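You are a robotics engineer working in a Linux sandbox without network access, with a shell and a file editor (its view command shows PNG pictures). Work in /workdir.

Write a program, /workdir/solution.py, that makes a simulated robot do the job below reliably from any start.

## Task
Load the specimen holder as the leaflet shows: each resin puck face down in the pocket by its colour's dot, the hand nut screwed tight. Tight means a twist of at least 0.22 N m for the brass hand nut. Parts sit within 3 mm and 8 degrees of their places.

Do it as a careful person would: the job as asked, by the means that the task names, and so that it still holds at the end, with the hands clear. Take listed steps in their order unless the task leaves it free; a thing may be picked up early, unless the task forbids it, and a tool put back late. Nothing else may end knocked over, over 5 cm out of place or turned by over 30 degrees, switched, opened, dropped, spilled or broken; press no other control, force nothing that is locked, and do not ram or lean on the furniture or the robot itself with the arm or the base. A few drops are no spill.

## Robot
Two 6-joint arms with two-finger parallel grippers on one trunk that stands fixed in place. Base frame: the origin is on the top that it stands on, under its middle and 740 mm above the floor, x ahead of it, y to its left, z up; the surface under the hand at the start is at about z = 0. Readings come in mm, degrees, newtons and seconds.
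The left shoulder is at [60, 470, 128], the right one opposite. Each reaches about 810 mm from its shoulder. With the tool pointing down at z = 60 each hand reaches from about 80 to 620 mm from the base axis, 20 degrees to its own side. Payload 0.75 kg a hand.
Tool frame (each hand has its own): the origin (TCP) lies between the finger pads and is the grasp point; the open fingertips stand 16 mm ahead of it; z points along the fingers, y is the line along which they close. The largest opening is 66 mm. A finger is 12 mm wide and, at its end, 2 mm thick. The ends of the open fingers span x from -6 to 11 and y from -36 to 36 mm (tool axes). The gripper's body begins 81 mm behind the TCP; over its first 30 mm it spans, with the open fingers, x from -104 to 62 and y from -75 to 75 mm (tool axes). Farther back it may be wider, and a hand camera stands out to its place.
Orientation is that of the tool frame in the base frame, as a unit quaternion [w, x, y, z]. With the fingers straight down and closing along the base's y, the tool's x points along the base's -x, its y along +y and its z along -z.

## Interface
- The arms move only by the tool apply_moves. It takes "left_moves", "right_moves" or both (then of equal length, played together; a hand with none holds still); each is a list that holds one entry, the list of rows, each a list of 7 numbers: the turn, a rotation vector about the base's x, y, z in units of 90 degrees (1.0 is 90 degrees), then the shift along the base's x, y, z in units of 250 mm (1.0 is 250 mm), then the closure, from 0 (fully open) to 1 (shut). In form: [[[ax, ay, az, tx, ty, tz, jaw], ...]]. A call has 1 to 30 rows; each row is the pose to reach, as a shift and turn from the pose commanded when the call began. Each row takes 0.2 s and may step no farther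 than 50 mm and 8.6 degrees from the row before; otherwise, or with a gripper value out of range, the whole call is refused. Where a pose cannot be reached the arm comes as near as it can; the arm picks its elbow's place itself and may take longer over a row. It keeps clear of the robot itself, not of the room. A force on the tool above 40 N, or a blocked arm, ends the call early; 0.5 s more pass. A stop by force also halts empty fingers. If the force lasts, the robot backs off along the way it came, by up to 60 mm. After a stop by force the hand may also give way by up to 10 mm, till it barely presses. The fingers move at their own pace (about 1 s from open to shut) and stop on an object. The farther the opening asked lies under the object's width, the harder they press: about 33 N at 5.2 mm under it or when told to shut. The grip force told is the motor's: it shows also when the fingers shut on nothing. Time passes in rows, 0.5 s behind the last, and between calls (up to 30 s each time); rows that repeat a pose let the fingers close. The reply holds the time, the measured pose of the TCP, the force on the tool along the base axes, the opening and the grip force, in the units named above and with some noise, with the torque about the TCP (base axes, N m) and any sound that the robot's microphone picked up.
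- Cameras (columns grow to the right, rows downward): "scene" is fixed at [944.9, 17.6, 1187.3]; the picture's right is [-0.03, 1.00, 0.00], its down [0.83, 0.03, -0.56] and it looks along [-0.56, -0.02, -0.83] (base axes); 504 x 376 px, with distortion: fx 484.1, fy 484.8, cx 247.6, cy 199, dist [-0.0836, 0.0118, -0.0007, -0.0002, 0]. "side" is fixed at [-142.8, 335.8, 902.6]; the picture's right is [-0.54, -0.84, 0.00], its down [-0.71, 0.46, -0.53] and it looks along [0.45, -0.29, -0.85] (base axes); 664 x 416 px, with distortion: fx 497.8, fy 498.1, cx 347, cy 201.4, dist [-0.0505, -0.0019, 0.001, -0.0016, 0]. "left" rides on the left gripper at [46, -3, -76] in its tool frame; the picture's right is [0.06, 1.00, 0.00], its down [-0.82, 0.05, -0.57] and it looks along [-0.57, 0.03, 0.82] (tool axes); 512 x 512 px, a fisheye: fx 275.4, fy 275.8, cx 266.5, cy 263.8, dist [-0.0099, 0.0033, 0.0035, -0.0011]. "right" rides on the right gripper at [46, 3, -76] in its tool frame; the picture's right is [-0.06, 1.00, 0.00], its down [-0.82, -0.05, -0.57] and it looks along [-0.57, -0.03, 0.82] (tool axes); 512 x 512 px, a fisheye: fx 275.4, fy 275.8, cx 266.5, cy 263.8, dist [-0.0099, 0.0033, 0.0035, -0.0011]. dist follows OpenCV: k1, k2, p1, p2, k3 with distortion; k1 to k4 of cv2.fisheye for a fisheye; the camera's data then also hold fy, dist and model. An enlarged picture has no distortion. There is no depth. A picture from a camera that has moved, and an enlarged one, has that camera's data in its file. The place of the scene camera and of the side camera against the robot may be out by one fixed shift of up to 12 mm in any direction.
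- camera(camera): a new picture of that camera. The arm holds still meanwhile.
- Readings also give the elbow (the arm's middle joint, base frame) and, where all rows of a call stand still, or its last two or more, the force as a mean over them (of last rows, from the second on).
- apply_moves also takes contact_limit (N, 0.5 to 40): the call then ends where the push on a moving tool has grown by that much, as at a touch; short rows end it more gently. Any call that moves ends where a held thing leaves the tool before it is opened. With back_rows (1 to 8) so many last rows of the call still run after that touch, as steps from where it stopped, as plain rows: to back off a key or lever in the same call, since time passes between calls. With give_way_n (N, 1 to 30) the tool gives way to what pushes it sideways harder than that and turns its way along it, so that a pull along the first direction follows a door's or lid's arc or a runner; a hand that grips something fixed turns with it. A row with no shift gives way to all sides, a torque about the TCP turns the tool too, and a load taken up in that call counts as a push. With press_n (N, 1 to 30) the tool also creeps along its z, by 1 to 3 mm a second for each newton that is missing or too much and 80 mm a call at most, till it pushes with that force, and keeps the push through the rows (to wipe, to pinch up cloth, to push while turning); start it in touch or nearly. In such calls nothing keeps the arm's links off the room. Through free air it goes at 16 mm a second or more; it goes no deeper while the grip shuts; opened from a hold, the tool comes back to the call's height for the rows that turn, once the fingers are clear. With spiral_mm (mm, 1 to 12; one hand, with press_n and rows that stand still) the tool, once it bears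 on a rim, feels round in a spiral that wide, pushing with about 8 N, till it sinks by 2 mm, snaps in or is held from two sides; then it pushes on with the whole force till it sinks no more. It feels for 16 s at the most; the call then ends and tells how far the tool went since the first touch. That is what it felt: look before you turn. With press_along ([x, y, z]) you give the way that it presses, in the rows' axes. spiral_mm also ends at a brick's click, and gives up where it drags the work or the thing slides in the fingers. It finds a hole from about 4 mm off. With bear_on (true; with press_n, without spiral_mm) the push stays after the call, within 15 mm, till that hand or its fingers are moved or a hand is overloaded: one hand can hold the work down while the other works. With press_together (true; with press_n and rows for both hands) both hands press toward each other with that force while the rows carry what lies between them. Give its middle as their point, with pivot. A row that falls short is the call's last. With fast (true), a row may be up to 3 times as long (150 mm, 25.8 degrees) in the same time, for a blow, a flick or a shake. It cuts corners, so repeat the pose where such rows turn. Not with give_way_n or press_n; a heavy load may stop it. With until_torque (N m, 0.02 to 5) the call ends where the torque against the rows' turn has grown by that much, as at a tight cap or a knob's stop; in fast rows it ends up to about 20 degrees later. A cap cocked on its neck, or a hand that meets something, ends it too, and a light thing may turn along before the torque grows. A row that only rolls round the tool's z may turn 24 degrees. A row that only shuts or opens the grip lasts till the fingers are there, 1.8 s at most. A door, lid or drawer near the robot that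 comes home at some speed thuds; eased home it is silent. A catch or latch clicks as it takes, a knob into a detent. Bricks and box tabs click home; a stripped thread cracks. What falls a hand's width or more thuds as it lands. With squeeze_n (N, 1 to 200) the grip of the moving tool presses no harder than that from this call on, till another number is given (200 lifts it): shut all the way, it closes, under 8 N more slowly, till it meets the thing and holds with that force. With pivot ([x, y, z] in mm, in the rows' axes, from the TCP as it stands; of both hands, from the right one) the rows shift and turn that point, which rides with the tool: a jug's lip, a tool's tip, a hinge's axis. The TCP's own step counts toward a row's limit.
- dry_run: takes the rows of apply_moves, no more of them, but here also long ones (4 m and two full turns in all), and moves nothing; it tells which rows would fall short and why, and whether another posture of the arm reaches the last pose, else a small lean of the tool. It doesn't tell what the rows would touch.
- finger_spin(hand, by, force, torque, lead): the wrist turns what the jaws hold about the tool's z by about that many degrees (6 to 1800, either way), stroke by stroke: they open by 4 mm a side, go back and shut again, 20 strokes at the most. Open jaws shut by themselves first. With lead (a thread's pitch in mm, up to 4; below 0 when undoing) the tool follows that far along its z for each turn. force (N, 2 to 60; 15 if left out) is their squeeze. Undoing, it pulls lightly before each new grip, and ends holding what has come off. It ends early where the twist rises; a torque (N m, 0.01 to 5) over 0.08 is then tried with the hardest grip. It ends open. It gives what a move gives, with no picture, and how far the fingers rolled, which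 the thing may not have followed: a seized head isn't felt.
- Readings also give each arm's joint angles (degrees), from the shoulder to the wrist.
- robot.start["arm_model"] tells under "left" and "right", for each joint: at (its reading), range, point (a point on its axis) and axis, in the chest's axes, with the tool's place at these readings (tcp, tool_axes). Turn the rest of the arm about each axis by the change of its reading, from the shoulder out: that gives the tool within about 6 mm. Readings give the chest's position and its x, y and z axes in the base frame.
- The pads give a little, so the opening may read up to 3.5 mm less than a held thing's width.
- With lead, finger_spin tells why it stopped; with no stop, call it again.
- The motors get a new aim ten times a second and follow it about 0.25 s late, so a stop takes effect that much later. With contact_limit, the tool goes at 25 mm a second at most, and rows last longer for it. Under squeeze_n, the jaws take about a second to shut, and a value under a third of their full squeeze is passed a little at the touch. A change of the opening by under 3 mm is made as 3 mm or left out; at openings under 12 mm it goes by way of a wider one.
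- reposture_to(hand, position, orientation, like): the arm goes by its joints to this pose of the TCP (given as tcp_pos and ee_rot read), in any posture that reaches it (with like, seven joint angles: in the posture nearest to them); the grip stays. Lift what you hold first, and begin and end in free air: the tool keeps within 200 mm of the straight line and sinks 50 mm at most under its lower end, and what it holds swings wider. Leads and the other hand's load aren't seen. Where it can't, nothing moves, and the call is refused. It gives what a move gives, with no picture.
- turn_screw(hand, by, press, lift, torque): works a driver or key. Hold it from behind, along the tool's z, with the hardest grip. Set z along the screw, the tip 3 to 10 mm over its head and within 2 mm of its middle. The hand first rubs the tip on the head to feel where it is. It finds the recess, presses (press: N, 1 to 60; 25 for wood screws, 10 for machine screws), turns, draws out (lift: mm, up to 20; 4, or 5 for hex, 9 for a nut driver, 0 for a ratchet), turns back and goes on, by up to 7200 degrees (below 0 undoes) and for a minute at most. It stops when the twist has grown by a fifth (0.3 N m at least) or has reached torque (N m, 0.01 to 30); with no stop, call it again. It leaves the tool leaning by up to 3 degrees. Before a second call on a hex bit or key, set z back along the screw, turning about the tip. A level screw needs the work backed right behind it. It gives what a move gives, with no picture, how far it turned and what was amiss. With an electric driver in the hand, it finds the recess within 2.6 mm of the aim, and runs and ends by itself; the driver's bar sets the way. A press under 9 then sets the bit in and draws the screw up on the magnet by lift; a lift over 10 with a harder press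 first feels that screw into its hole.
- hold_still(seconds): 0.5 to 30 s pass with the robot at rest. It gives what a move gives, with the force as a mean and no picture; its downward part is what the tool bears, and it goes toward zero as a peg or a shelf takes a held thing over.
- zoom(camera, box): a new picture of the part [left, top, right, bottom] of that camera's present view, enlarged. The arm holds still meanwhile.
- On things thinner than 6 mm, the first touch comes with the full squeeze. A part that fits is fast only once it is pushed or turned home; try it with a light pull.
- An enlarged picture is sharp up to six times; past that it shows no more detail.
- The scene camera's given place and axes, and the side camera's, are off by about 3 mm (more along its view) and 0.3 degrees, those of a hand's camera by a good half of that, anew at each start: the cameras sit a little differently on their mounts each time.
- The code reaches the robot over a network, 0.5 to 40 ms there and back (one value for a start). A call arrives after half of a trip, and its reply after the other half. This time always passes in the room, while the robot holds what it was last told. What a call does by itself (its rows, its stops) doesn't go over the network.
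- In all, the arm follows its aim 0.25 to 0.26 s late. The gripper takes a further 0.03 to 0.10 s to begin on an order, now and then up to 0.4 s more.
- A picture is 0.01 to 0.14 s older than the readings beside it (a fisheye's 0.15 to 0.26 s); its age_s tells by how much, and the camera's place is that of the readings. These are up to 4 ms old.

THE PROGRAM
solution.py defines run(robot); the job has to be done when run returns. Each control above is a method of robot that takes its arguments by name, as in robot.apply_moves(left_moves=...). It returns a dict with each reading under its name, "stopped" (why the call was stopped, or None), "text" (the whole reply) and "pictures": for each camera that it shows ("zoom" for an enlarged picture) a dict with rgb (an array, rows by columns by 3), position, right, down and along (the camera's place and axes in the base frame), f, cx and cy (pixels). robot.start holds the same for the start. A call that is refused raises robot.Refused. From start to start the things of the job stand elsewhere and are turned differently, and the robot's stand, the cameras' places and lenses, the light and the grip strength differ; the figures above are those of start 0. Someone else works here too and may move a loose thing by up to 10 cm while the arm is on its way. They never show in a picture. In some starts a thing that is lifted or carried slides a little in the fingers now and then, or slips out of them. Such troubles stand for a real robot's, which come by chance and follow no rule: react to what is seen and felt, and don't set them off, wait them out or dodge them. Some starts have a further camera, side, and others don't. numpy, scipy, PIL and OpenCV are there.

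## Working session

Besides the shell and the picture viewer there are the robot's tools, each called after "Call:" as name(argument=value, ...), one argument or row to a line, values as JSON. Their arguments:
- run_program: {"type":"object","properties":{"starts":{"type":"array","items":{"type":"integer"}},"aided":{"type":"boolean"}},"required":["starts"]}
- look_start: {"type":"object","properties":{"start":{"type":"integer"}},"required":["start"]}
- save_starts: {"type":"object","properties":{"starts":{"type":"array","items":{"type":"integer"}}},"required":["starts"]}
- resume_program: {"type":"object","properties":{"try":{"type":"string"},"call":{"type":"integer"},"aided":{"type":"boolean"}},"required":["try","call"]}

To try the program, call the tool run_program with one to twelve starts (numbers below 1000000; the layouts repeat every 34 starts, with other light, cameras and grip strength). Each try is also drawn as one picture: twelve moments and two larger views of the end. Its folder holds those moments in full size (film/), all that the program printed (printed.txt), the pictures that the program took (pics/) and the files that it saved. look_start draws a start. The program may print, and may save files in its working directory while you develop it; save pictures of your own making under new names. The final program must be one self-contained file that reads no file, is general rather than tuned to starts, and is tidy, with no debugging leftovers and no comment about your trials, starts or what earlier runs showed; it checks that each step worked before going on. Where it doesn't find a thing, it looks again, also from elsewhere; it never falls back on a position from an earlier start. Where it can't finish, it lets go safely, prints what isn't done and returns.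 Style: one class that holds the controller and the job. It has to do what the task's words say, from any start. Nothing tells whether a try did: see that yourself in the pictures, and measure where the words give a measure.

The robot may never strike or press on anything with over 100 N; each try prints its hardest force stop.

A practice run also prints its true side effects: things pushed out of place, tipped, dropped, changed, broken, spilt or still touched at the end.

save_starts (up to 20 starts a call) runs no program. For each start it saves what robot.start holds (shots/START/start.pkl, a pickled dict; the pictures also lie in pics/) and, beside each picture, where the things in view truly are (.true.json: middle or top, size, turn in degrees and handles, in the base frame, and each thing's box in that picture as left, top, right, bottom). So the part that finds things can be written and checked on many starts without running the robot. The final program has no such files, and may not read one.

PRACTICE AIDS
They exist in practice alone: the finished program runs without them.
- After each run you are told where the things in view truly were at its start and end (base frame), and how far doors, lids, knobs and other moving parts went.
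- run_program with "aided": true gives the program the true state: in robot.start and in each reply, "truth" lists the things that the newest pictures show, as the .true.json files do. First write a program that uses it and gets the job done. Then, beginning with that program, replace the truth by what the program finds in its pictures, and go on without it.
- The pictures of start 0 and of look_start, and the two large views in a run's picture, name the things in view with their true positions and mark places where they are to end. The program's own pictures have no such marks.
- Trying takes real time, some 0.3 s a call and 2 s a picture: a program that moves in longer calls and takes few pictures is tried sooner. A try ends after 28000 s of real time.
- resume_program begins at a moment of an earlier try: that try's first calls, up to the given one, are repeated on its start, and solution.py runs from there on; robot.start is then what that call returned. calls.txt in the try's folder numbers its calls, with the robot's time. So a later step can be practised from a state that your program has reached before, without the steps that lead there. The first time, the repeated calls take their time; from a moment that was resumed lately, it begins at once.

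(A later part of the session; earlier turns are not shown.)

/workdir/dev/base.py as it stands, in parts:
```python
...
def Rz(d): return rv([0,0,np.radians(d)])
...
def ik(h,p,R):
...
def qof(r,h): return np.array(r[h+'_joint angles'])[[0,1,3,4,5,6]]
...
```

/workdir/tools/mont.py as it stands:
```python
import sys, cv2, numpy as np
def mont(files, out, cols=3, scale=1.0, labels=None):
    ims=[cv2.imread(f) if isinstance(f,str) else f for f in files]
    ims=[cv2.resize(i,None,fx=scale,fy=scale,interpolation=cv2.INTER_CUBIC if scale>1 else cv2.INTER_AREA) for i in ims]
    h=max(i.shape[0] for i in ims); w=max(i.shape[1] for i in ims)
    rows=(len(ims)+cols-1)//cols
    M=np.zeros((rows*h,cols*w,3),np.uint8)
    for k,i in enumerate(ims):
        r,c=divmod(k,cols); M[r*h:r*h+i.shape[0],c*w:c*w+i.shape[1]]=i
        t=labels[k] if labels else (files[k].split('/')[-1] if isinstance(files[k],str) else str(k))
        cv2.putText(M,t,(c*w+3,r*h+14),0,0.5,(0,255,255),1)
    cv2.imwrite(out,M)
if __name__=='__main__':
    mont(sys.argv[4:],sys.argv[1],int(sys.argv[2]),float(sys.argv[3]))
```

Call:
run_program(
  starts=[0,3,8,15],
  aided=true,
)

```text
start 0: the program crashed; ended at 91 s after 50 calls; force stops 0; side effects: none; picture: runs/006_start0/film.png
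truly, at the start (base frame, mm): levelling plate middle [309.0, -21.0, 38.0], turned -85.0 degrees; silver pocket disc middle [360.0, 185.0, 30.0], turned -95.0 degrees; brass drive pin middle [430.0, 344.0, 20.0], turned 151.0 degrees; brass drive pin middle [371.0, 296.0, 29.0], turned -95.0 degrees; brass drive pin middle [290.0, 344.0, 20.0], turned -115.0 degrees; red resin puck middle [239.0, -264.0, 30.0], turned -87.0 degrees; yellow resin puck middle [208.0, 70.0, 12.0], turned 106.0 degrees; green resin puck middle [221.0, 323.0, 30.0], turned -81.0 degrees; blue resin puck middle [236.0, -196.0, 30.0], turned -87.0 degrees; black resin puck middle [226.0, 238.0, 30.0], turned -151.0 degrees; white resin puck middle [242.0, -332.0, 30.0], turned -87.0 degrees; blue pressure plate middle [367.0, -230.0, 28.0], turned -87.0 degrees; brass hand nut middle [306.0, -353.0, 26.0], turned -76.0 degrees; grey specimen holder board middle [324.0, 212.0, 9.0], turned -95.0 degrees; beige specimen holder board middle [331.0, -260.0, 9.0], turned -87.0 degrees; specimen holder leaflet middle [592.0, -14.0, 133.0], turned -88.0 degrees
truly, at the end (base frame, mm): levelling plate middle [309.0, -21.0, 38.0], turned -85.0 degrees; silver pocket disc middle [360.0, 185.0, 30.0], turned -95.0 degrees; brass drive pin middle [430.0, 344.0, 20.0], turned 151.0 degrees; brass drive pin middle [371.0, 296.0, 29.0], turned -95.0 degrees; brass drive pin middle [290.0, 344.0, 20.0], turned -115.0 degrees; red resin puck middle [239.0, -264.0, 30.0], turned -87.0 degrees; yellow resin puck middle [208.0, 70.0, 12.0], turned 106.0 degrees; green resin puck middle [221.0, 323.0, 30.0], turned -81.0 degrees; blue resin puck middle [236.0, -196.0, 30.0], turned -87.0 degrees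; black resin puck middle [226.0, 238.0, 30.0], turned -151.0 degrees; white resin puck middle [242.0, -332.0, 30.0], turned -87.0 degrees; blue pressure plate middle [367.0, -230.0, 28.0], turned -87.0 degrees; brass hand nut middle [306.0, -353.0, 26.0], turned -76.0 degrees; grey specimen holder board middle [324.0, 212.0, 9.0], turned -95.0 degrees; beige specimen holder board middle [331.0, -260.0, 9.0], turned -87.0 degrees; yellow polishing cloth middle [101.0, -733.0, 19.0], its own corners [[45.0, -735.0, 1.0], [100.0, -815.0, 1.0], [151.0, -812.0, 5.0], [90.0, -594.0, 1.0]], 27% lying open
left 1 [-0.9  1.7 -0.7] [ 0.1   0.11 -0.55] None
left 2 [ 0.7 -1.8 -8.2] [0.94 1.2  0.13] None
left 3 [24.8 20.9 -4.2] [  8.7    8.02 -17.12] None
left 4 [25.5 18.  -9.3] [  2.08  -9.29 -16.81] None
left 5 [26.9 18.9 -4.8] [  3.97  -5.73 -18.64] None
left 6 [23.6 20.4 -1.6] [  3.56  -0.48 -19.78] None
left 7 [23.1 20.8 -0.9] [ -1.     6.12 -18.92] None
left 8 [24.5 18.7 -3.1] [  1.59   4.2  -19.81] None
left 9 [24.7 21.5 -0.9] [ -9.31   4.93 -16.64] None
left 10 [25.2 18.7 -3.5] [ 10.99   3.44 -16.79] None
left 11 [24.  20.3 -1.4] [  4.92  -5.99 -18.14] None
left 12 [25.  19.6 -0.9] [  1.63  -0.57 -19.53] None
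left 13 [25.  19.5 -5.1] [  3.15  13.33 -15.74] None
left 14 [24.6 18.4 -3. ] [ 12.8   -3.75 -15.01] None
left 15 [23.1 18.8 -0.3] [ -8.35  -0.78 -18.11] None
Traceback (most recent call last):
  File "solution.py", line 22, in run
    for i in range(0,k,30): r=L.rows(h,poses[i:i+30])
                              ~~~~~~^^^^^^^^^^^^^^^^^
  File "/workdir/dev/base.py", line 26, in rows
    return s.call('apply_moves',**{h+'_moves':[[[float(x) for x in r] for r in rows]]},**kw)
           ~~~~~~^^^^^^^^^^^^^^^^^^^^^^^^^^^^^^^^^^^^^^^^^^^^^^^^^^^^^^^^^^^^^^^^^^^^^^^^^^^
  File "/workdir/dev/base.py", line 16, in call
    t=time.time(); r=getattr(s.robot,name)(**kw); r['wall']=time.time()-t
                     ~~~~~~~~~~~~~~~~~~~~~^^^^^^
Refused: row 1 steps farther than a row can; nothing moved

start 3: the program ran to its end; ended at 344 s after 173 calls; force stops 0; side effects: none; picture: runs/006_start3/film.png
truly, at the start (base frame, mm): levelling plate middle [286.0, -26.0, 38.0], turned -86.0 degrees; silver pocket disc middle [385.0, 182.0, 30.0], turned -90.0 degrees; brass drive pin middle [441.0, 294.0, 29.0], turned -90.0 degrees; brass drive pin middle [386.0, 293.0, 29.0], turned -90.0 degrees; brass drive pin middle [331.0, 293.0, 29.0], turned -90.0 degrees; red resin puck middle [242.0, -262.0, 30.0], turned -87.0 degrees; yellow resin puck middle [269.0, 122.0, 30.0], turned 52.0 degrees; green resin puck middle [159.0, 300.0, 12.0], turned -134.0 degrees; blue resin puck middle [238.0, -195.0, 30.0], turned -87.0 degrees; black resin puck middle [247.0, 190.0, 30.0], turned 94.0 degrees; white resin puck middle [246.0, -330.0, 30.0], turned -87.0 degrees; blue pressure plate middle [370.0, -227.0, 28.0], turned -87.0 degrees; brass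 hand nut middle [358.0, -346.0, 26.0], turned -22.0 degrees; grey specimen holder board middle [346.0, 206.0, 9.0], turned -90.0 degrees; beige specimen holder board middle [333.0, -257.0, 9.0], turned -87.0 degrees; specimen holder leaflet middle [591.0, -15.0, 133.0], turned -91.0 degrees
truly, at the end (base frame, mm): levelling plate middle [286.0, -26.0, 38.0], turned -86.0 degrees; silver pocket disc middle [385.0, 182.0, 30.0], turned -90.0 degrees; brass drive pin middle [441.0, 294.0, 29.0], turned -90.0 degrees; brass drive pin middle [386.0, 293.0, 29.0], turned -90.0 degrees; brass drive pin middle [331.0, 293.0, 29.0], turned -90.0 degrees; red resin puck middle [242.0, -262.0, 30.0], turned -87.0 degrees; yellow resin puck middle [269.0, 122.0, 30.0], turned 52.0 degrees; green resin puck middle [159.0, 300.0, 12.0], turned -134.0 degrees; blue resin puck middle [238.0, -195.0, 30.0], turned -87.0 degrees; black resin puck middle [247.0, 190.0, 30.0], turned 94.0 degrees; white resin puck middle [246.0, -330.0, 30.0], turned -87.0 degrees; blue pressure plate middle [370.0, -227.0, 28.0], turned -87.0 degrees; brass hand nut middle [358.0, -346.0, 26.0], turned -22.0 degrees; beige specimen holder board middle [333.0, -257.0, 9.0], turned -87.0 degrees; grey specimen holder board middle [346.0, 206.0, 9.0], turned -90.0 degrees; yellow polishing cloth middle [100.0, -733.0, 19.0], its own corners [[45.0, -735.0, 1.0], [100.0, -815.0, 1.0], [151.0, -812.0, 5.0], [89.0, -594.0, 1.0]], 27% lying open
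5.4 18.6 -5.5] [  4.36  -5.11 -18.13] None
left 5 [21.5 20.6 -2.8] [  3.84  -0.5  -19.39] None
left 6 [23.9 17.8 -2.6] [  1.3    4.32 -19.38] None
left 7 [23.2 21.1 -2.3] [ 10.65   2.79 -16.57] None
left 8 [22.  20.4 -2.4] [  5.24  -5.98 -18.17] None
left 9 [23.1 21.4 -4.4] [  1.71  -0.68 -19.29] None
left 10 [24.6 20.6 -7.3] [  3.33  12.99 -15.64] None
left 11 [23.5 18.  -5.8] [ 12.34  -3.86 -14.99] None
left 12 [23.5 22.1 -2.7] [  6.2    4.73 -18.49] None
left 13 [23.1 18.8 -4.9] [  5.79  -3.67 -18.47] None
left 14 [21.6 19.3 -4.5] [  9.28   0.55 -17.94] None
left 15 [25.1 17.4 -3.8] [ 11.06   1.44 -17.37] None
left 16 [24.5 18.7 -2.2] [ 10.1    8.53 -15.4 ] None
left 17 [24.7 19.1 -6.4] [ -3.21   2.79 -19.8 ] None
left 18 [23.9 21.2 -4.5] [  7.89   0.07 -18.24] None
left 19 [24.3 19.8 -3.6] [ 10.05  -0.65 -17.71] None
left 20 [23.3 19.9 -3.6] [  4.08   9.5  -17.36] None
left 21 [25. 18. -6.] [  9.91  -2.19 -17.37] None
left 22 [22.7 22.9 -4.7] [  7.6   -5.44 -17.19] None
left 23 [24.1 18.8 -4.8] [  7.12   8.11 -17.44] None
left 24 [24.8 18.4 -7.2] [ 10.51  -2.43 -16.7 ] None
left 25 [23.1 20.2 -2.6] [  6.64   8.12 -17.81] None
left 26 [25.3 19.1 -3.1] [  7.4    0.66 -18.94] None
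right 1 [-2.8 -3.5  4.4] [0.17 1.54 0.13] None
right 2 [-2.8 -3.2  2.7] [-0.54 -0.22  0.53] None
right 3 [-1.9 -0.9  4. ] [0.12 0.72 0.41] None
right 4 [ 0.4 -3.4  3.2] [0.44 0.28 0.61] None
right 5 [ 0.2 -0.   6.9] [-0.6   1.19  0.21] None
right 6 [-0.8 -0.9  2.6] [0.44 0.73 0.25] None
right 7 [-0.7  1.  -6.1] [-0.83  0.37  0.09] None
right 8 [-0.7  1.5  1.7] [0.69 1.64 0.36] None
right 9 [-1.2 -0.9  3.9] [ 0.45 -0.13  0.3 ] None
right 10 [-1.4 -0.4  3.7] [-0.56  2.22  0.74] None
right 11 [-2.6 -2.3  4. ] [-0.43 -0.43  0.44] None
right 12 [-2.3 -3.6  1.1] [0.03 0.13 0.19] None
right 13 [ 0.5  6.5 20.6] [-3.77  3.42 11.94] None
right 14 [ 1.3  6.2 16. ] [-3.44  1.34 12.13] None
right 15 [-0.6  5.4 16.8] [-0.31  2.51 12.54] None
right 16 [ 2.9  6.5 15.9] [-5.98  1.71 10.42] None
right 17 [ 1.6  6.9 17.2] [-7.72 -0.89  9.89] None
right 18 [-1.6  4.6 16.3] [-1.47  1.01 12.31] None
right 19 [ 0.6  4.9 17.1] [ 4.7   0.92 11.34] None
right 20 [-1.1  3.9 14.1] [-1.81  3.98 11.44] None
right 21 [ 2.1  5.4 16.4] [ 5.13 -1.76 10.71] None
right 22 [ 2.2  5.8 15.7] [-6.48 -0.91  9.79] None
right 23 [ 0.7  4.6 18.2] [-4.2   5.11 10.41] None
right 24 [-0.3  5.3 11.3] [-3.98  4.   11.52] None
right 25 [ 1.   5.7 20.2] [-5.57 -1.25 10.67] None
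right 26 [ 0.1  5.8 16.4] [-6.53  4.51 10.24] None

start 8: the program crashed; ended at 81 s after 44 calls; force stops 0; side effects: none; picture: runs/006_start8/film.png
truly, at the start (base frame, mm): levelling plate middle [352.0, -6.0, 38.0], turned -162.0 degrees; silver pocket disc middle [373.0, 201.0, 30.0], turned -90.0 degrees; brass drive pin middle [430.0, 312.0, 29.0], turned -90.0 degrees; brass drive pin middle [385.0, 343.0, 20.0], turned -122.0 degrees; brass drive pin middle [320.0, 312.0, 29.0], turned -90.0 degrees; red resin puck middle [239.0, -259.0, 30.0], turned -88.0 degrees; yellow resin puck middle [243.0, 157.0, 30.0], turned -90.0 degrees; green resin puck middle [161.0, 254.0, 12.0], turned 172.0 degrees; blue resin puck middle [248.0, -167.0, 30.0], turned -154.0 degrees; black resin puck middle [243.0, 225.0, 30.0], turned -90.0 degrees; white resin puck middle [264.0, -339.0, 30.0], turned 15.0 degrees; blue pressure plate middle [367.0, -226.0, 28.0], turned -88.0 degrees; brass hand nut middle [366.0, -362.0, 26.0], turned 117.0 degrees; specimen holder leaflet middle [597.0, 12.0, 133.0], turned -92.0 degrees; beige specimen holder board middle [331.0, -255.0, 9.0], turned -88.0 degrees; grey specimen holder board middle [335.0, 225.0, 9.0], turned -90.0 degrees
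truly, at the end (base frame, mm): levelling plate middle [352.0, -6.0, 38.0], turned -162.0 degrees; silver pocket disc middle [373.0, 201.0, 30.0], turned -90.0 degrees; brass drive pin middle [430.0, 312.0, 29.0], turned -90.0 degrees; brass drive pin middle [385.0, 343.0, 20.0], turned -122.0 degrees; brass drive pin middle [320.0, 312.0, 29.0], turned -90.0 degrees; red resin puck middle [239.0, -259.0, 30.0], turned -88.0 degrees; yellow resin puck middle [243.0, 157.0, 30.0], turned -90.0 degrees; green resin puck middle [161.0, 254.0, 12.0], turned 172.0 degrees; blue resin puck middle [248.0, -167.0, 30.0], turned -154.0 degrees; black resin puck middle [243.0, 225.0, 30.0], turned -90.0 degrees; white resin puck middle [264.0, -339.0, 30.0], turned 15.0 degrees; blue pressure plate middle [367.0, -226.0, 28.0], turned -88.0 degrees; brass hand nut middle [366.0, -362.0, 26.0], turned 117.0 degrees; grey specimen holder board middle [335.0, 225.0, 9.0], turned -90.0 degrees; beige specimen holder board middle [331.0, -255.0, 9.0], turned -88.0 degrees; specimen holder leaflet middle [597.0, 12.0, 133.0], turned -92.0 degrees
left 1 [-3.4  3.1 -2.4] [ 0.31  0.09 -0.41] None
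left 2 [ 29.6   5.  -22.9] [ 7.87  8.75 -2.04] None
left 3 [ 29.3   6.  -14.2] [ 6.89 -5.15 -4.08] None
left 4 [ 28.    8.  -12.5] [ 6.94 -3.39 -5.9 ] None
left 5 [ 27.9   7.4 -13.3] [ 2.36 10.54 -2.79] None
left 6 [ 28.1  10.5 -12. ] [ 7.22  1.67 -7.28] None
left 7 [ 28.7   7.  -13.1] [ 4.63  7.94 -6.14] None
left 8 [ 26.3  10.1 -11.1] [ 8.73 -3.2  -3.62] None
left 9 [ 25.6   8.  -12. ] [ 7.25 -5.45 -3.85] None
left 10 [ 27.4   8.  -11.2] [ 1.73 -6.53 -6.36] None
left 11 [ 28.1   7.2 -16.5] [ 4.23 10.74 -1.45] None
left 12 [ 28.2   5.9 -13.1] [ 2.59 -7.12 -5.  ] None
left 13 [ 26.1   7.5 -10.7] [-0.48  6.46 -8.37] None
Traceback (most recent call last):
  File "solution.py", line 22, in run
    for i in range(0,k,30): r=L.rows(h,poses[i:i+30])
                              ~~~~~~^^^^^^^^^^^^^^^^^
  File "/workdir/dev/base.py", line 26, in rows
    return s.call('apply_moves',**{h+'_moves':[[[float(x) for x in r] for r in rows]]},**kw)
           ~~~~~~^^^^^^^^^^^^^^^^^^^^^^^^^^^^^^^^^^^^^^^^^^^^^^^^^^^^^^^^^^^^^^^^^^^^^^^^^^^
  File "/workdir/dev/base.py", line 16, in call
    t=time.time(); r=getattr(s.robot,name)(**kw); r['wall']=time.time()-t
                     ~~~~~~~~~~~~~~~~~~~~~^^^^^^
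Refused: row 1 steps farther than a row can; nothing moved

start 15: the program crashed; ended at 81 s after 44 calls; force stops 0; side effects: none; picture: runs/006_start15/film.png
truly, at the start (base frame, mm): levelling plate middle [288.0, -11.0, 38.0], turned -79.0 degrees; silver pocket disc middle [373.0, 201.0, 30.0], turned -90.0 degrees; brass drive pin middle [312.0, 341.0, 20.0], turned -168.0 degrees; brass drive pin middle [375.0, 312.0, 29.0], turned -90.0 degrees; brass drive pin middle [320.0, 312.0, 29.0], turned -90.0 degrees; red resin puck middle [238.0, -277.0, 30.0], turned -116.0 degrees; yellow resin puck middle [256.0, 139.0, 30.0], turned -63.0 degrees; green resin puck middle [165.0, 275.0, 12.0], turned -50.0 degrees; blue resin puck middle [256.0, -195.0, 30.0], turned -95.0 degrees; black resin puck middle [243.0, 225.0, 30.0], turned -90.0 degrees; white resin puck middle [245.0, -331.0, 30.0], turned -95.0 degrees; blue pressure plate middle [382.0, -246.0, 28.0], turned -95.0 degrees; brass hand nut middle [382.0, -378.0, 26.0], turned -141.0 degrees; grey specimen holder board middle [335.0, 225.0, 9.0], turned -90.0 degrees; specimen holder leaflet middle [590.0, -10.0, 133.0], turned -90.0 degrees; beige specimen holder board middle [342.0, -271.0, 9.0], turned -95.0 degrees
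truly, at the end (base frame, mm): levelling plate middle [288.0, -11.0, 38.0], turned -79.0 degrees; silver pocket disc middle [373.0, 201.0, 30.0], turned -90.0 degrees; brass drive pin middle [312.0, 341.0, 20.0], turned -168.0 degrees; brass drive pin middle [375.0, 312.0, 29.0], turned -90.0 degrees; brass drive pin middle [320.0, 312.0, 29.0], turned -90.0 degrees; red resin puck middle [238.0, -277.0, 30.0], turned -116.0 degrees; yellow resin puck middle [256.0, 139.0, 30.0], turned -63.0 degrees; green resin puck middle [165.0, 275.0, 12.0], turned -50.0 degrees; blue resin puck middle [256.0, -195.0, 30.0], turned -95.0 degrees; black resin puck middle [243.0, 225.0, 30.0], turned -90.0 degrees; white resin puck middle [245.0, -331.0, 30.0], turned -95.0 degrees; blue pressure plate middle [382.0, -246.0, 28.0], turned -95.0 degrees; brass hand nut middle [382.0, -378.0, 26.0], turned -141.0 degrees; grey specimen holder board middle [335.0, 225.0, 9.0], turned -90.0 degrees; beige specimen holder board middle [342.0, -271.0, 9.0], turned -95.0 degrees; yellow polishing cloth middle [101.0, -733.0, 19.0], its own corners [[45.0, -735.0, 1.0], [100.0, -815.0, 1.0], [151.0, -812.0, 5.0], [90.0, -594.0, 1.0]], 27% lying open
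left 1 [-1.3 -0.3 -1.8] [ 0.21 -0.15 -0.45] None
left 2 [ 31.   4. -22.] [ 7.85  8.05 -2.18] None
left 3 [ 29.8   4.5 -12.2] [ 6.45 -4.76 -4.14] None
left 4 [ 28.4   6.  -10.4] [ 6.91 -3.61 -5.55] None
left 5 [ 28.8   5.3 -10.2] [ 2.39  9.98 -2.98] None
left 6 [29.6  6.9 -8.4] [ 6.53  0.97 -7.09] None
left 7 [ 28.5   4.3 -10.8] [ 4.53  7.61 -5.78] None
left 8 [28.1  7.4 -8.3] [ 8.2  -3.37 -3.27] None
left 9 [25.7  5.7 -9.9] [ 7.16 -5.36 -3.79] None
left 10 [27.8  7.3 -9.7] [ 1.45 -6.44 -6.07] None
left 11 [ 29.    5.9 -14.7] [ 4.19 10.26 -1.43] None
left 12 [ 28.7   4.2 -11. ] [ 2.61 -6.78 -5.52] None
left 13 [27.5  5.  -6.9] [-0.29  6.06 -7.9 ] None
Traceback (most recent call last):
  File "solution.py", line 22, in run
    for i in range(0,k,30): r=L.rows(h,poses[i:i+30])
                              ~~~~~~^^^^^^^^^^^^^^^^^
  File "/workdir/dev/base.py", line 26, in rows
    return s.call('apply_moves',**{h+'_moves':[[[float(x) for x in r] for r in rows]]},**kw)
           ~~~~~~^^^^^^^^^^^^^^^^^^^^^^^^^^^^^^^^^^^^^^^^^^^^^^^^^^^^^^^^^^^^^^^^^^^^^^^^^^^
  File "/workdir/dev/base.py", line 16, in call
    t=time.time(); r=getattr(s.robot,name)(**kw); r['wall']=time.time()-t
                     ~~~~~~~~~~~~~~~~~~~~~^^^^^^
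Refused: row 1 steps farther than a row can; nothing moved
```

```bash
cd /workdir; ls -la --time-style=full-iso runs/00[6-9]*/
```

```text
runs/006_start0/:
total 1276
drwxr-xr-x 4 agent agent    4096 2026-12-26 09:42:46.701958019 +0000 .
drwxr-xr-x 9 agent agent    4096 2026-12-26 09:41:04.297954276 +0000 ..
-rw-r--r-- 1 agent agent     975 1970-01-01 00:00:00.000000000 +0000 calls.txt
drwxr-xr-x 2 agent agent    4096 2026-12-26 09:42:46.693958019 +0000 film
-rw-r--r-- 1 agent agent 1274565 1970-01-01 00:00:00.000000000 +0000 film.png
drwxr-xr-x 2 agent agent    4096 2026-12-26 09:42:38.321994750 +0000 pics
-rw-r--r-- 1 agent agent    1832 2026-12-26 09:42:38.510174319 +0000 printed.txt
-rw-r--r-- 1 agent agent    1620 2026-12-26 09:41:04.305077164 +0000 solution.py

runs/006_start15/:
total 1372
drwxr-xr-x 4 agent agent    4096 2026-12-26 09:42:31.297957456 +0000 .
drwxr-xr-x 9 agent agent    4096 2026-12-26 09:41:04.297954276 +0000 ..
-rw-r--r-- 1 agent agent     852 1970-01-01 00:00:00.000000000 +0000 calls.txt
drwxr-xr-x 2 agent agent    4096 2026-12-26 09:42:31.289957456 +0000 film
-rw-r--r-- 1 agent agent 1373005 1970-01-01 00:00:00.000000000 +0000 film.png
drwxr-xr-x 2 agent agent    4096 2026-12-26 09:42:22.804486265 +0000 pics
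-rw-r--r-- 1 agent agent    1714 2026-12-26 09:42:22.982118794 +0000 printed.txt
-rw-r--r-- 1 agent agent    1620 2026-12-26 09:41:00.775652494 +0000 solution.py

runs/006_start3/:
total 45032
drwxr-xr-x 4 agent agent     4096 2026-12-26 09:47:04.973967459 +0000 .
drwxr-xr-x 9 agent agent     4096 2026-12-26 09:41:04.297954276 +0000 ..
-rw-r--r-- 1 agent agent     3676 1970-01-01 00:00:00.000000000 +0000 calls.txt
drwxr-xr-x 2 agent agent     4096 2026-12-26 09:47:04.953967458 +0000 film
-rw-r--r-- 1 agent agent  1384509 1970-01-01 00:00:00.000000000 +0000 film.png
-rw-r--r-- 1 agent agent 44691713 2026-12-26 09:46:47.097966805 +0000 log.pkl
drwxr-xr-x 2 agent agent     4096 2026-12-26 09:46:42.740217452 +0000 pics
-rw-r--r-- 1 agent agent     2656 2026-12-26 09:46:42.749966646 +0000 printed.txt
-rw-r--r-- 1 agent agent     1620 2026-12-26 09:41:02.362593840 +0000 solution.py

runs/006_start8/:
total 1348
drwxr-xr-x 4 agent agent    4096 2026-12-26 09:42:32.653957506 +0000 .
drwxr-xr-x 9 agent agent    4096 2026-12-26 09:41:04.297954276 +0000 ..
-rw-r--r-- 1 agent agent     852 1970-01-01 00:00:00.000000000 +0000 calls.txt
drwxr-xr-x 2 agent agent    4096 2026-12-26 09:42:32.645957505 +0000 film
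-rw-r--r-- 1 agent agent 1349887 1970-01-01 00:00:00.000000000 +0000 film.png
drwxr-xr-x 2 agent agent    4096 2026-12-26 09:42:24.743940499 +0000 pics
-rw-r--r-- 1 agent agent    1732 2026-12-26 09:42:24.911654009 +0000 printed.txt
-rw-r--r-- 1 agent agent    1620 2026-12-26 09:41:03.587717357 +0000 solution.py
```

```bash
cd /workdir; python3 - <<'E'
import sys; sys.path.insert(0,'dev')
from base import *
L=pickle.load(open('runs/006_start3/log.pkl','rb'))
std=set(L[1][2].keys())
t0=0
for i,(n,kw,r) in enumerate(L):
    if n=='apply_moves':
        h='left' if 'left_moves' in kw else 'right'
        ex={k:v for k,v in r.items() if k not in std and 'allow' not in k}
        lines=[l for l in r['text'].split('\n') if not l.startswith(('left_','right_','time','chest')) and 'allow' not in l]
        if ex or lines or i<12: print(i,h,len(kw[h+'_moves'][0]),round(r['time']-t0,1),r['stopped'],ex,lines,qof(r,h),np.round(ik(h,*r['cmd'][h]),1))
    if 'time' in r: t0=r['time']
E
```

```text
1 right 13 3.2 None {} [] [ 11.4 -30.3 110.9   0.9  99.3  -0.3] [ 11.9 -30.9 112.5  -0.   98.4   0. ]
2 left 9 2.3 None {} [] [ 70.3  34.4  50.  -18.5 101.7  66.5] [ 70.1  35.1  48.5 -18.7 102.3  66.6]
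5 left 15 3.6 None {} [] [61.8 16.8 74.1 -7.8 83.3  6.6] [62.  15.1 75.1 -8.4 82.5  6.8]
8 left 19 3.6 None {'left hand out of reach, approached as far as the arm can': "row 15 (row 15: the arm would meet the robot's body; short by 8.0 mm and 5.0 degrees)"} ["left hand out of reach, approached as far as the arm can: row 15 (row 15: the arm would meet the robot's body; short by 8.0 mm and 5.0 degrees)"] [ 76.7  21.5  69.2 -25.1  87.5  67.4] [ 82.6  24.3  65.9 -32.   90.1  91.8]
11 left 30 6.6 None {} [] [ 26.2   7.6  91.7   9.7  89.3 -62.9] [ 28.4   0.2  99.8  14.4  81.6 -43.1]
128 right 15 3.0 None {'right hand out of reach, approached as far as the arm can': "row 12 (row 12: the arm would meet the robot's body; short by 4.0 mm and 3.0 degrees)"} ["right hand out of reach, approached as far as the arm can: row 12 (row 12: the arm would meet the robot's body; short by 4.0 mm and 3.0 degrees)"] [ 76.6   5.3 101.5 -31.9  71.8 101.8] [ 77.9   7.3 104.2 -35.3  71.8 118.9]
```

```bash
cd /workdir; ls runs/006_start3/pics | head -20 | tr '\n' ' '; python3 tools/mont.py v/a.png 4 0.9 $(ls runs/006_start3/pics/*left.png | sed -n '2,9p') $(ls runs/006_start3/pics/*right.png | sed -n '2,5p')
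```

```text
000_left.json 000_left.png 000_right.json 000_right.png 000_scene.json 000_scene.png 000_side.json 000_side.png 005_left.json 005_left.png 009_left.json 009_left.png 012_left.json 012_left.png 017_left.json 017_left.png 021_left.json 021_left.png 025_left.json 025_left.png 
```

View /workdir/v/a.png

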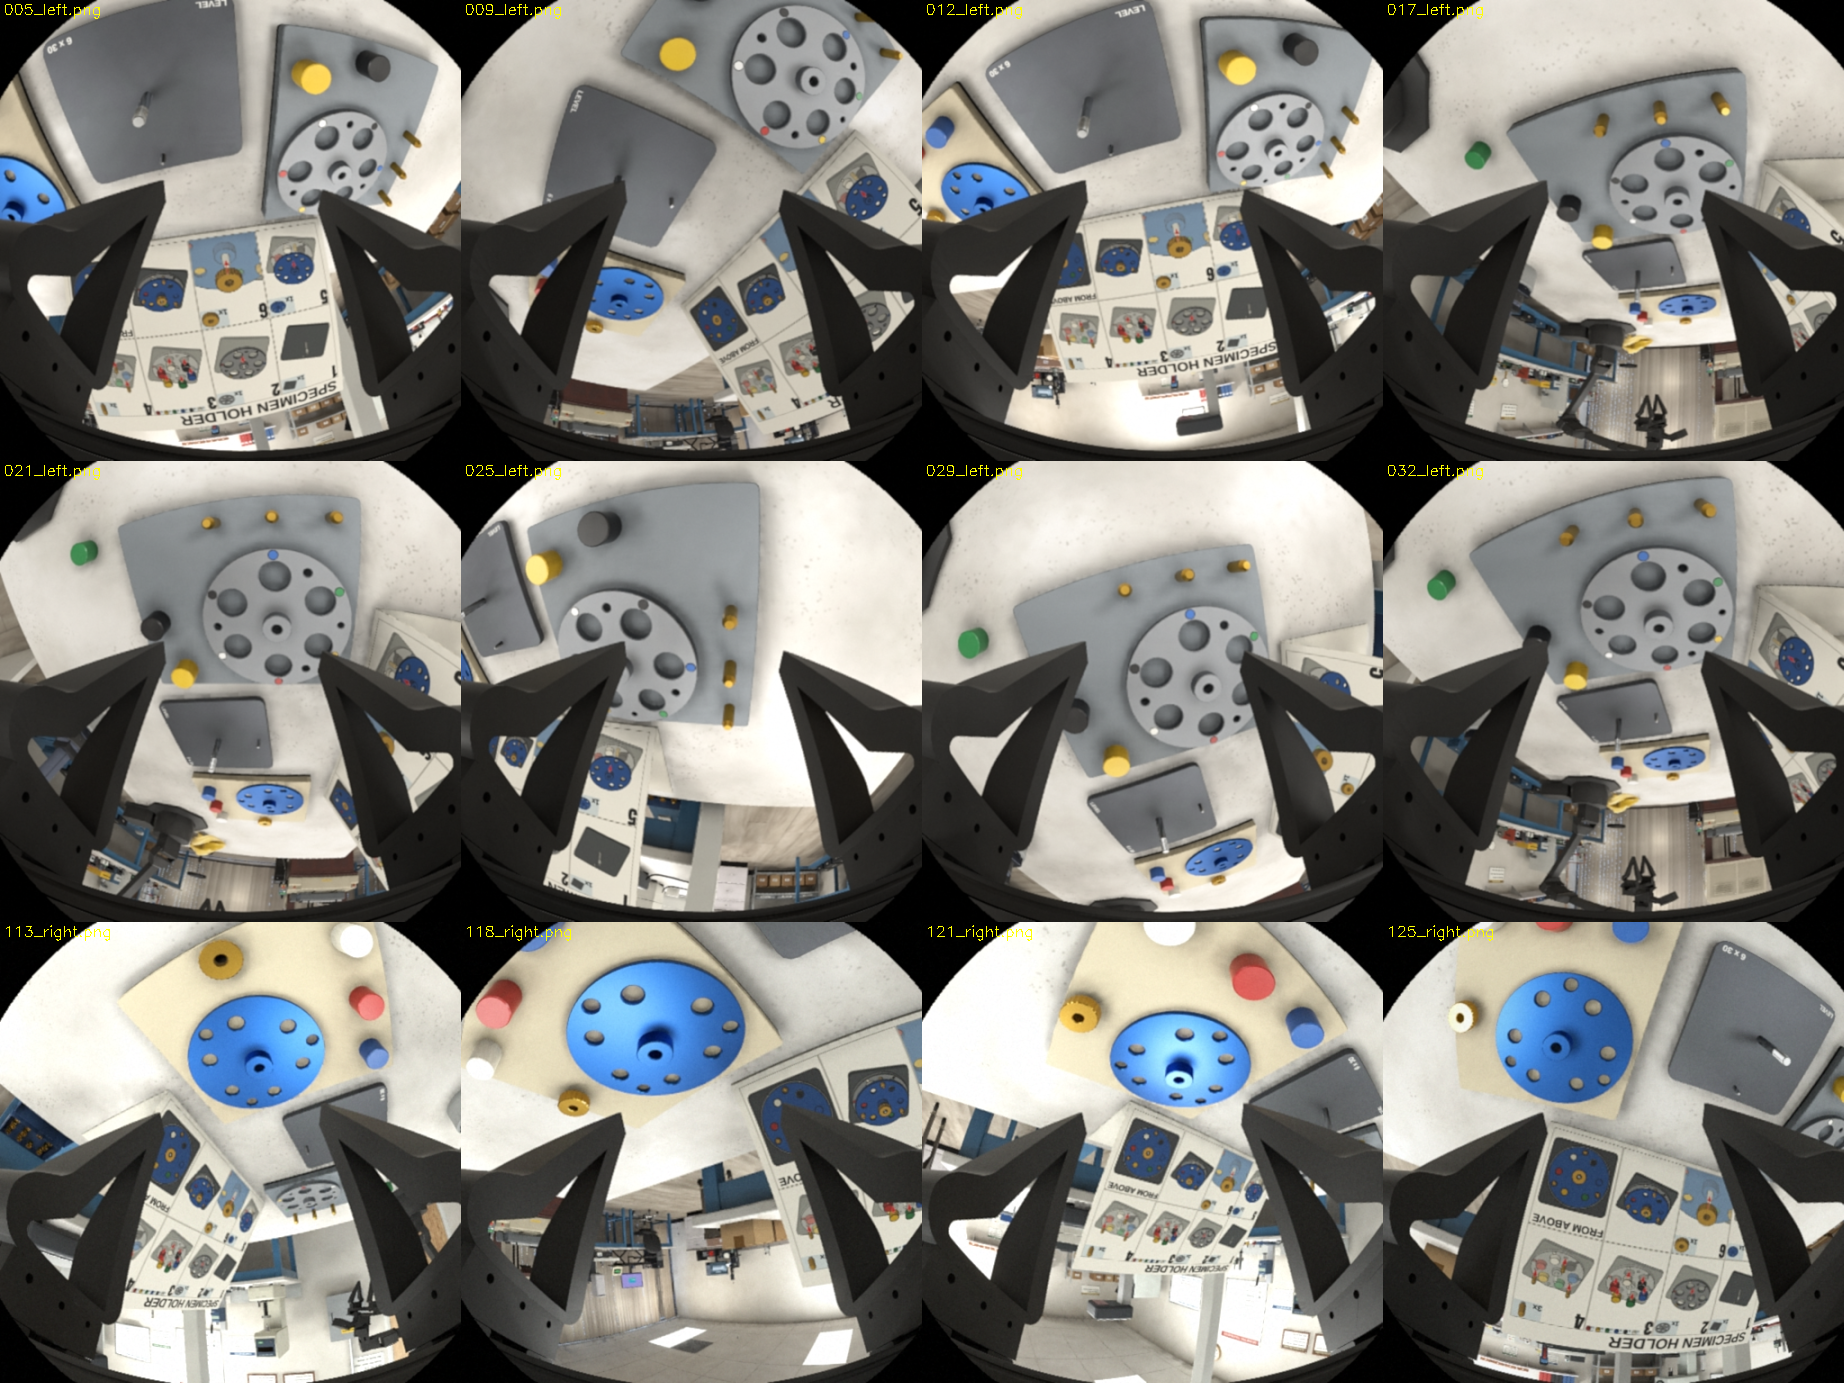

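View /workdir/runs/006_start3/film.png

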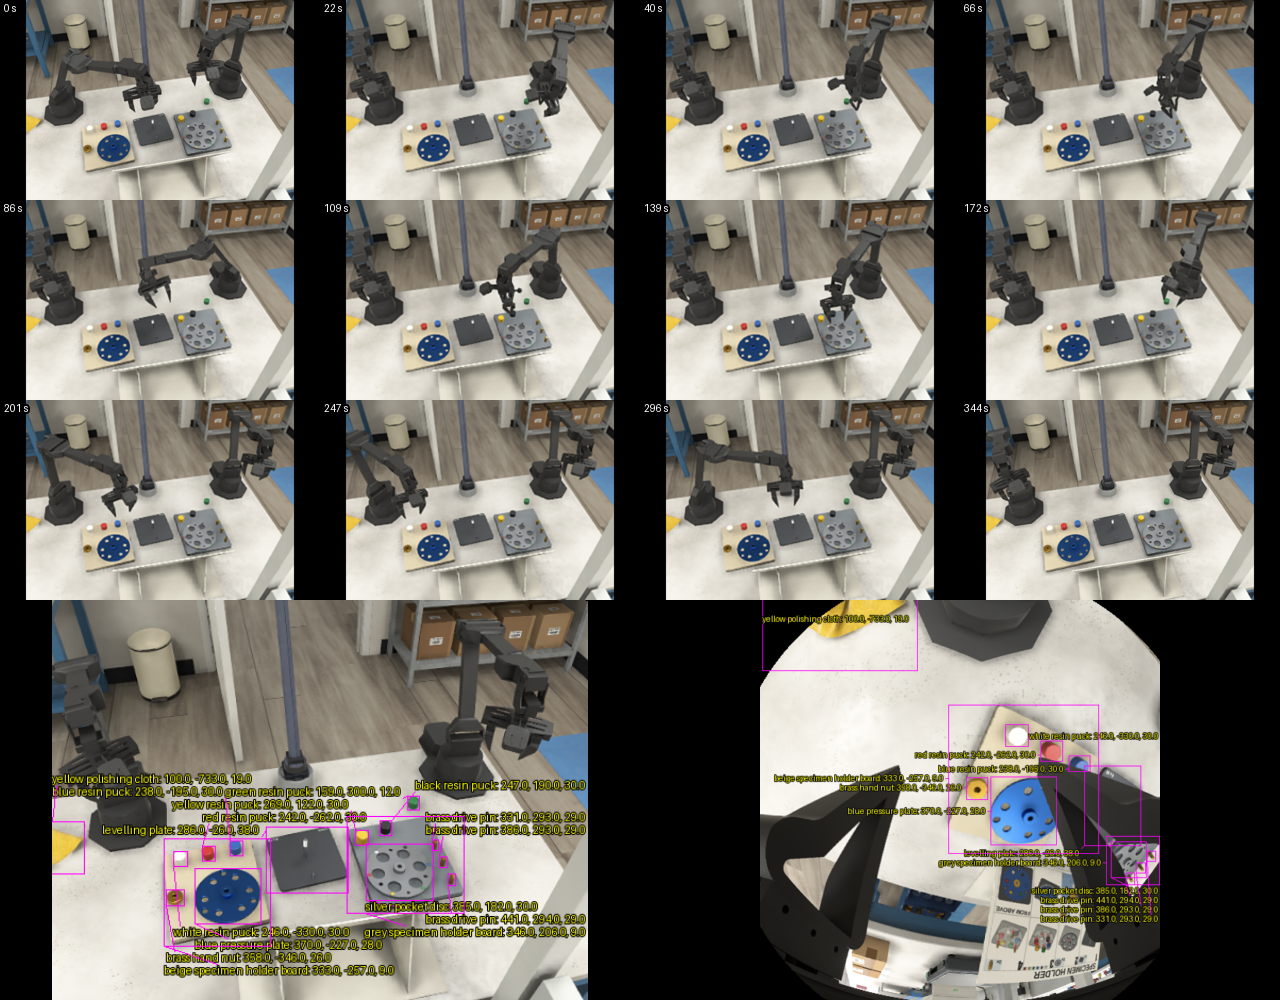

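```bash
cd /workdir; cat > dev/vis.py <<'E'
import numpy as np, cv2, json
from base import *
class Cam:
    def __init__(s,d):
        s.rgb=d['rgb']; s.p=np.array(d['position'],float)
        U,_,V=np.linalg.svd(np.array([d['right'],d['down'],d['along']],float).T); s.R=U@V
        s.f=np.array([d['f'],d.get('fy',d['f'])]); s.c=np.array([d['cx'],d['cy']]); s.k=np.array(d.get('dist',[0]*5),float); s.fish=d.get('model')=='fisheye'
    def pix(s,X):
        x,y,z=X[...,0],X[...,1],X[...,2]; k=s.k
        if s.fish:
            r=np.hypot(x,y)+1e-9; t=np.arctan2(r,z); t2=t*t
            g=t*(1+t2*(k[0]+t2*(k[1]+t2*(k[2]+t2*k[3]))))/r
            u,v=x*g,y*g
        else:
            z=np.maximum(z,1e-3); x=x/z; y=y/z; r2=np.minimum(x*x+y*y,1.5); g=1+r2*(k[0]+r2*(k[1]+r2*k[4]))
            u=x*g+2*k[2]*x*y+k[3]*(r2+2*x*x); v=y*g+k[2]*(r2+2*y*y)+2*k[3]*x*y
        return np.stack([u,v],-1)*s.f+s.c
    def proj(s,P): return s.pix((np.asarray(P,float)-s.p)@s.R)
    def ray(s,uv):
        m=(np.asarray(uv,float)-s.c)/s.f; k=s.k
        if s.fish:
            d=np.linalg.norm(m,axis=-1)+1e-9; t=d.copy()
            for _ in range(6): t2=t*t; t=d/(1+t2*(k[0]+t2*(k[1]+t2*(k[2]+t2*k[3]))))
            X=np.concatenate([m*(np.sin(t)/d)[...,None],np.cos(t)[...,None]],-1)
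        else:
            X=np.concatenate([m,np.ones_like(m[...,:1])],-1)
            for _ in range(6): X[...,:2]+=m-(s.pix(X)-s.c)/s.f
            X/=np.linalg.norm(X,axis=-1,keepdims=True)
        return X@s.R.T
    def hit(s,uv,z):
        r=s.ray(uv); return s.p+r*((z-s.p[2])/r[...,2:3])
    def ortho(s,c,yaw,half,res,z):
        n=int(2*half/res); a=(np.arange(n)-(n-1)/2)*res; X,Y=np.meshgrid(a,-a)
        P=np.stack([X,Y,0*X],-1)@Rz(yaw).T+[c[0],c[1],z]
        uv=s.proj(P).astype(np.float32)
        return cv2.remap(s.rgb,uv[...,0],uv[...,1],cv2.INTER_CUBIC)
def load(fn):
    d=json.load(open(fn[:-4]+'.json')); d['rgb']=cv2.imread(fn)[...,::-1].copy(); return Cam(d)
E
python3 - <<'E'
import sys; sys.path.insert(0,'dev'); sys.path.insert(0,'tools')
from vis import *
from mont import mont
P='runs/004_start0/pics/'
ims=[load(P+'007_zoom.png').ortho([360,185],-95,100,0.25,28),load(P+'008_zoom.png').ortho([367,-230],-87,100,0.25,23),load(P+'012_zoom.png').ortho([309,-21],-85,100,0.25,10),load(P+'006_zoom.png').ortho([309,-21],-85,100,0.25,10)]
for i in ims:
    for k in range(0,800,80):
        i[k,::4]=(255,0,255); i[::4,k]=(255,0,255)
mont([i[...,::-1] for i in ims],'v/a.png',2,1)
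E
```

```text
(no output)
```

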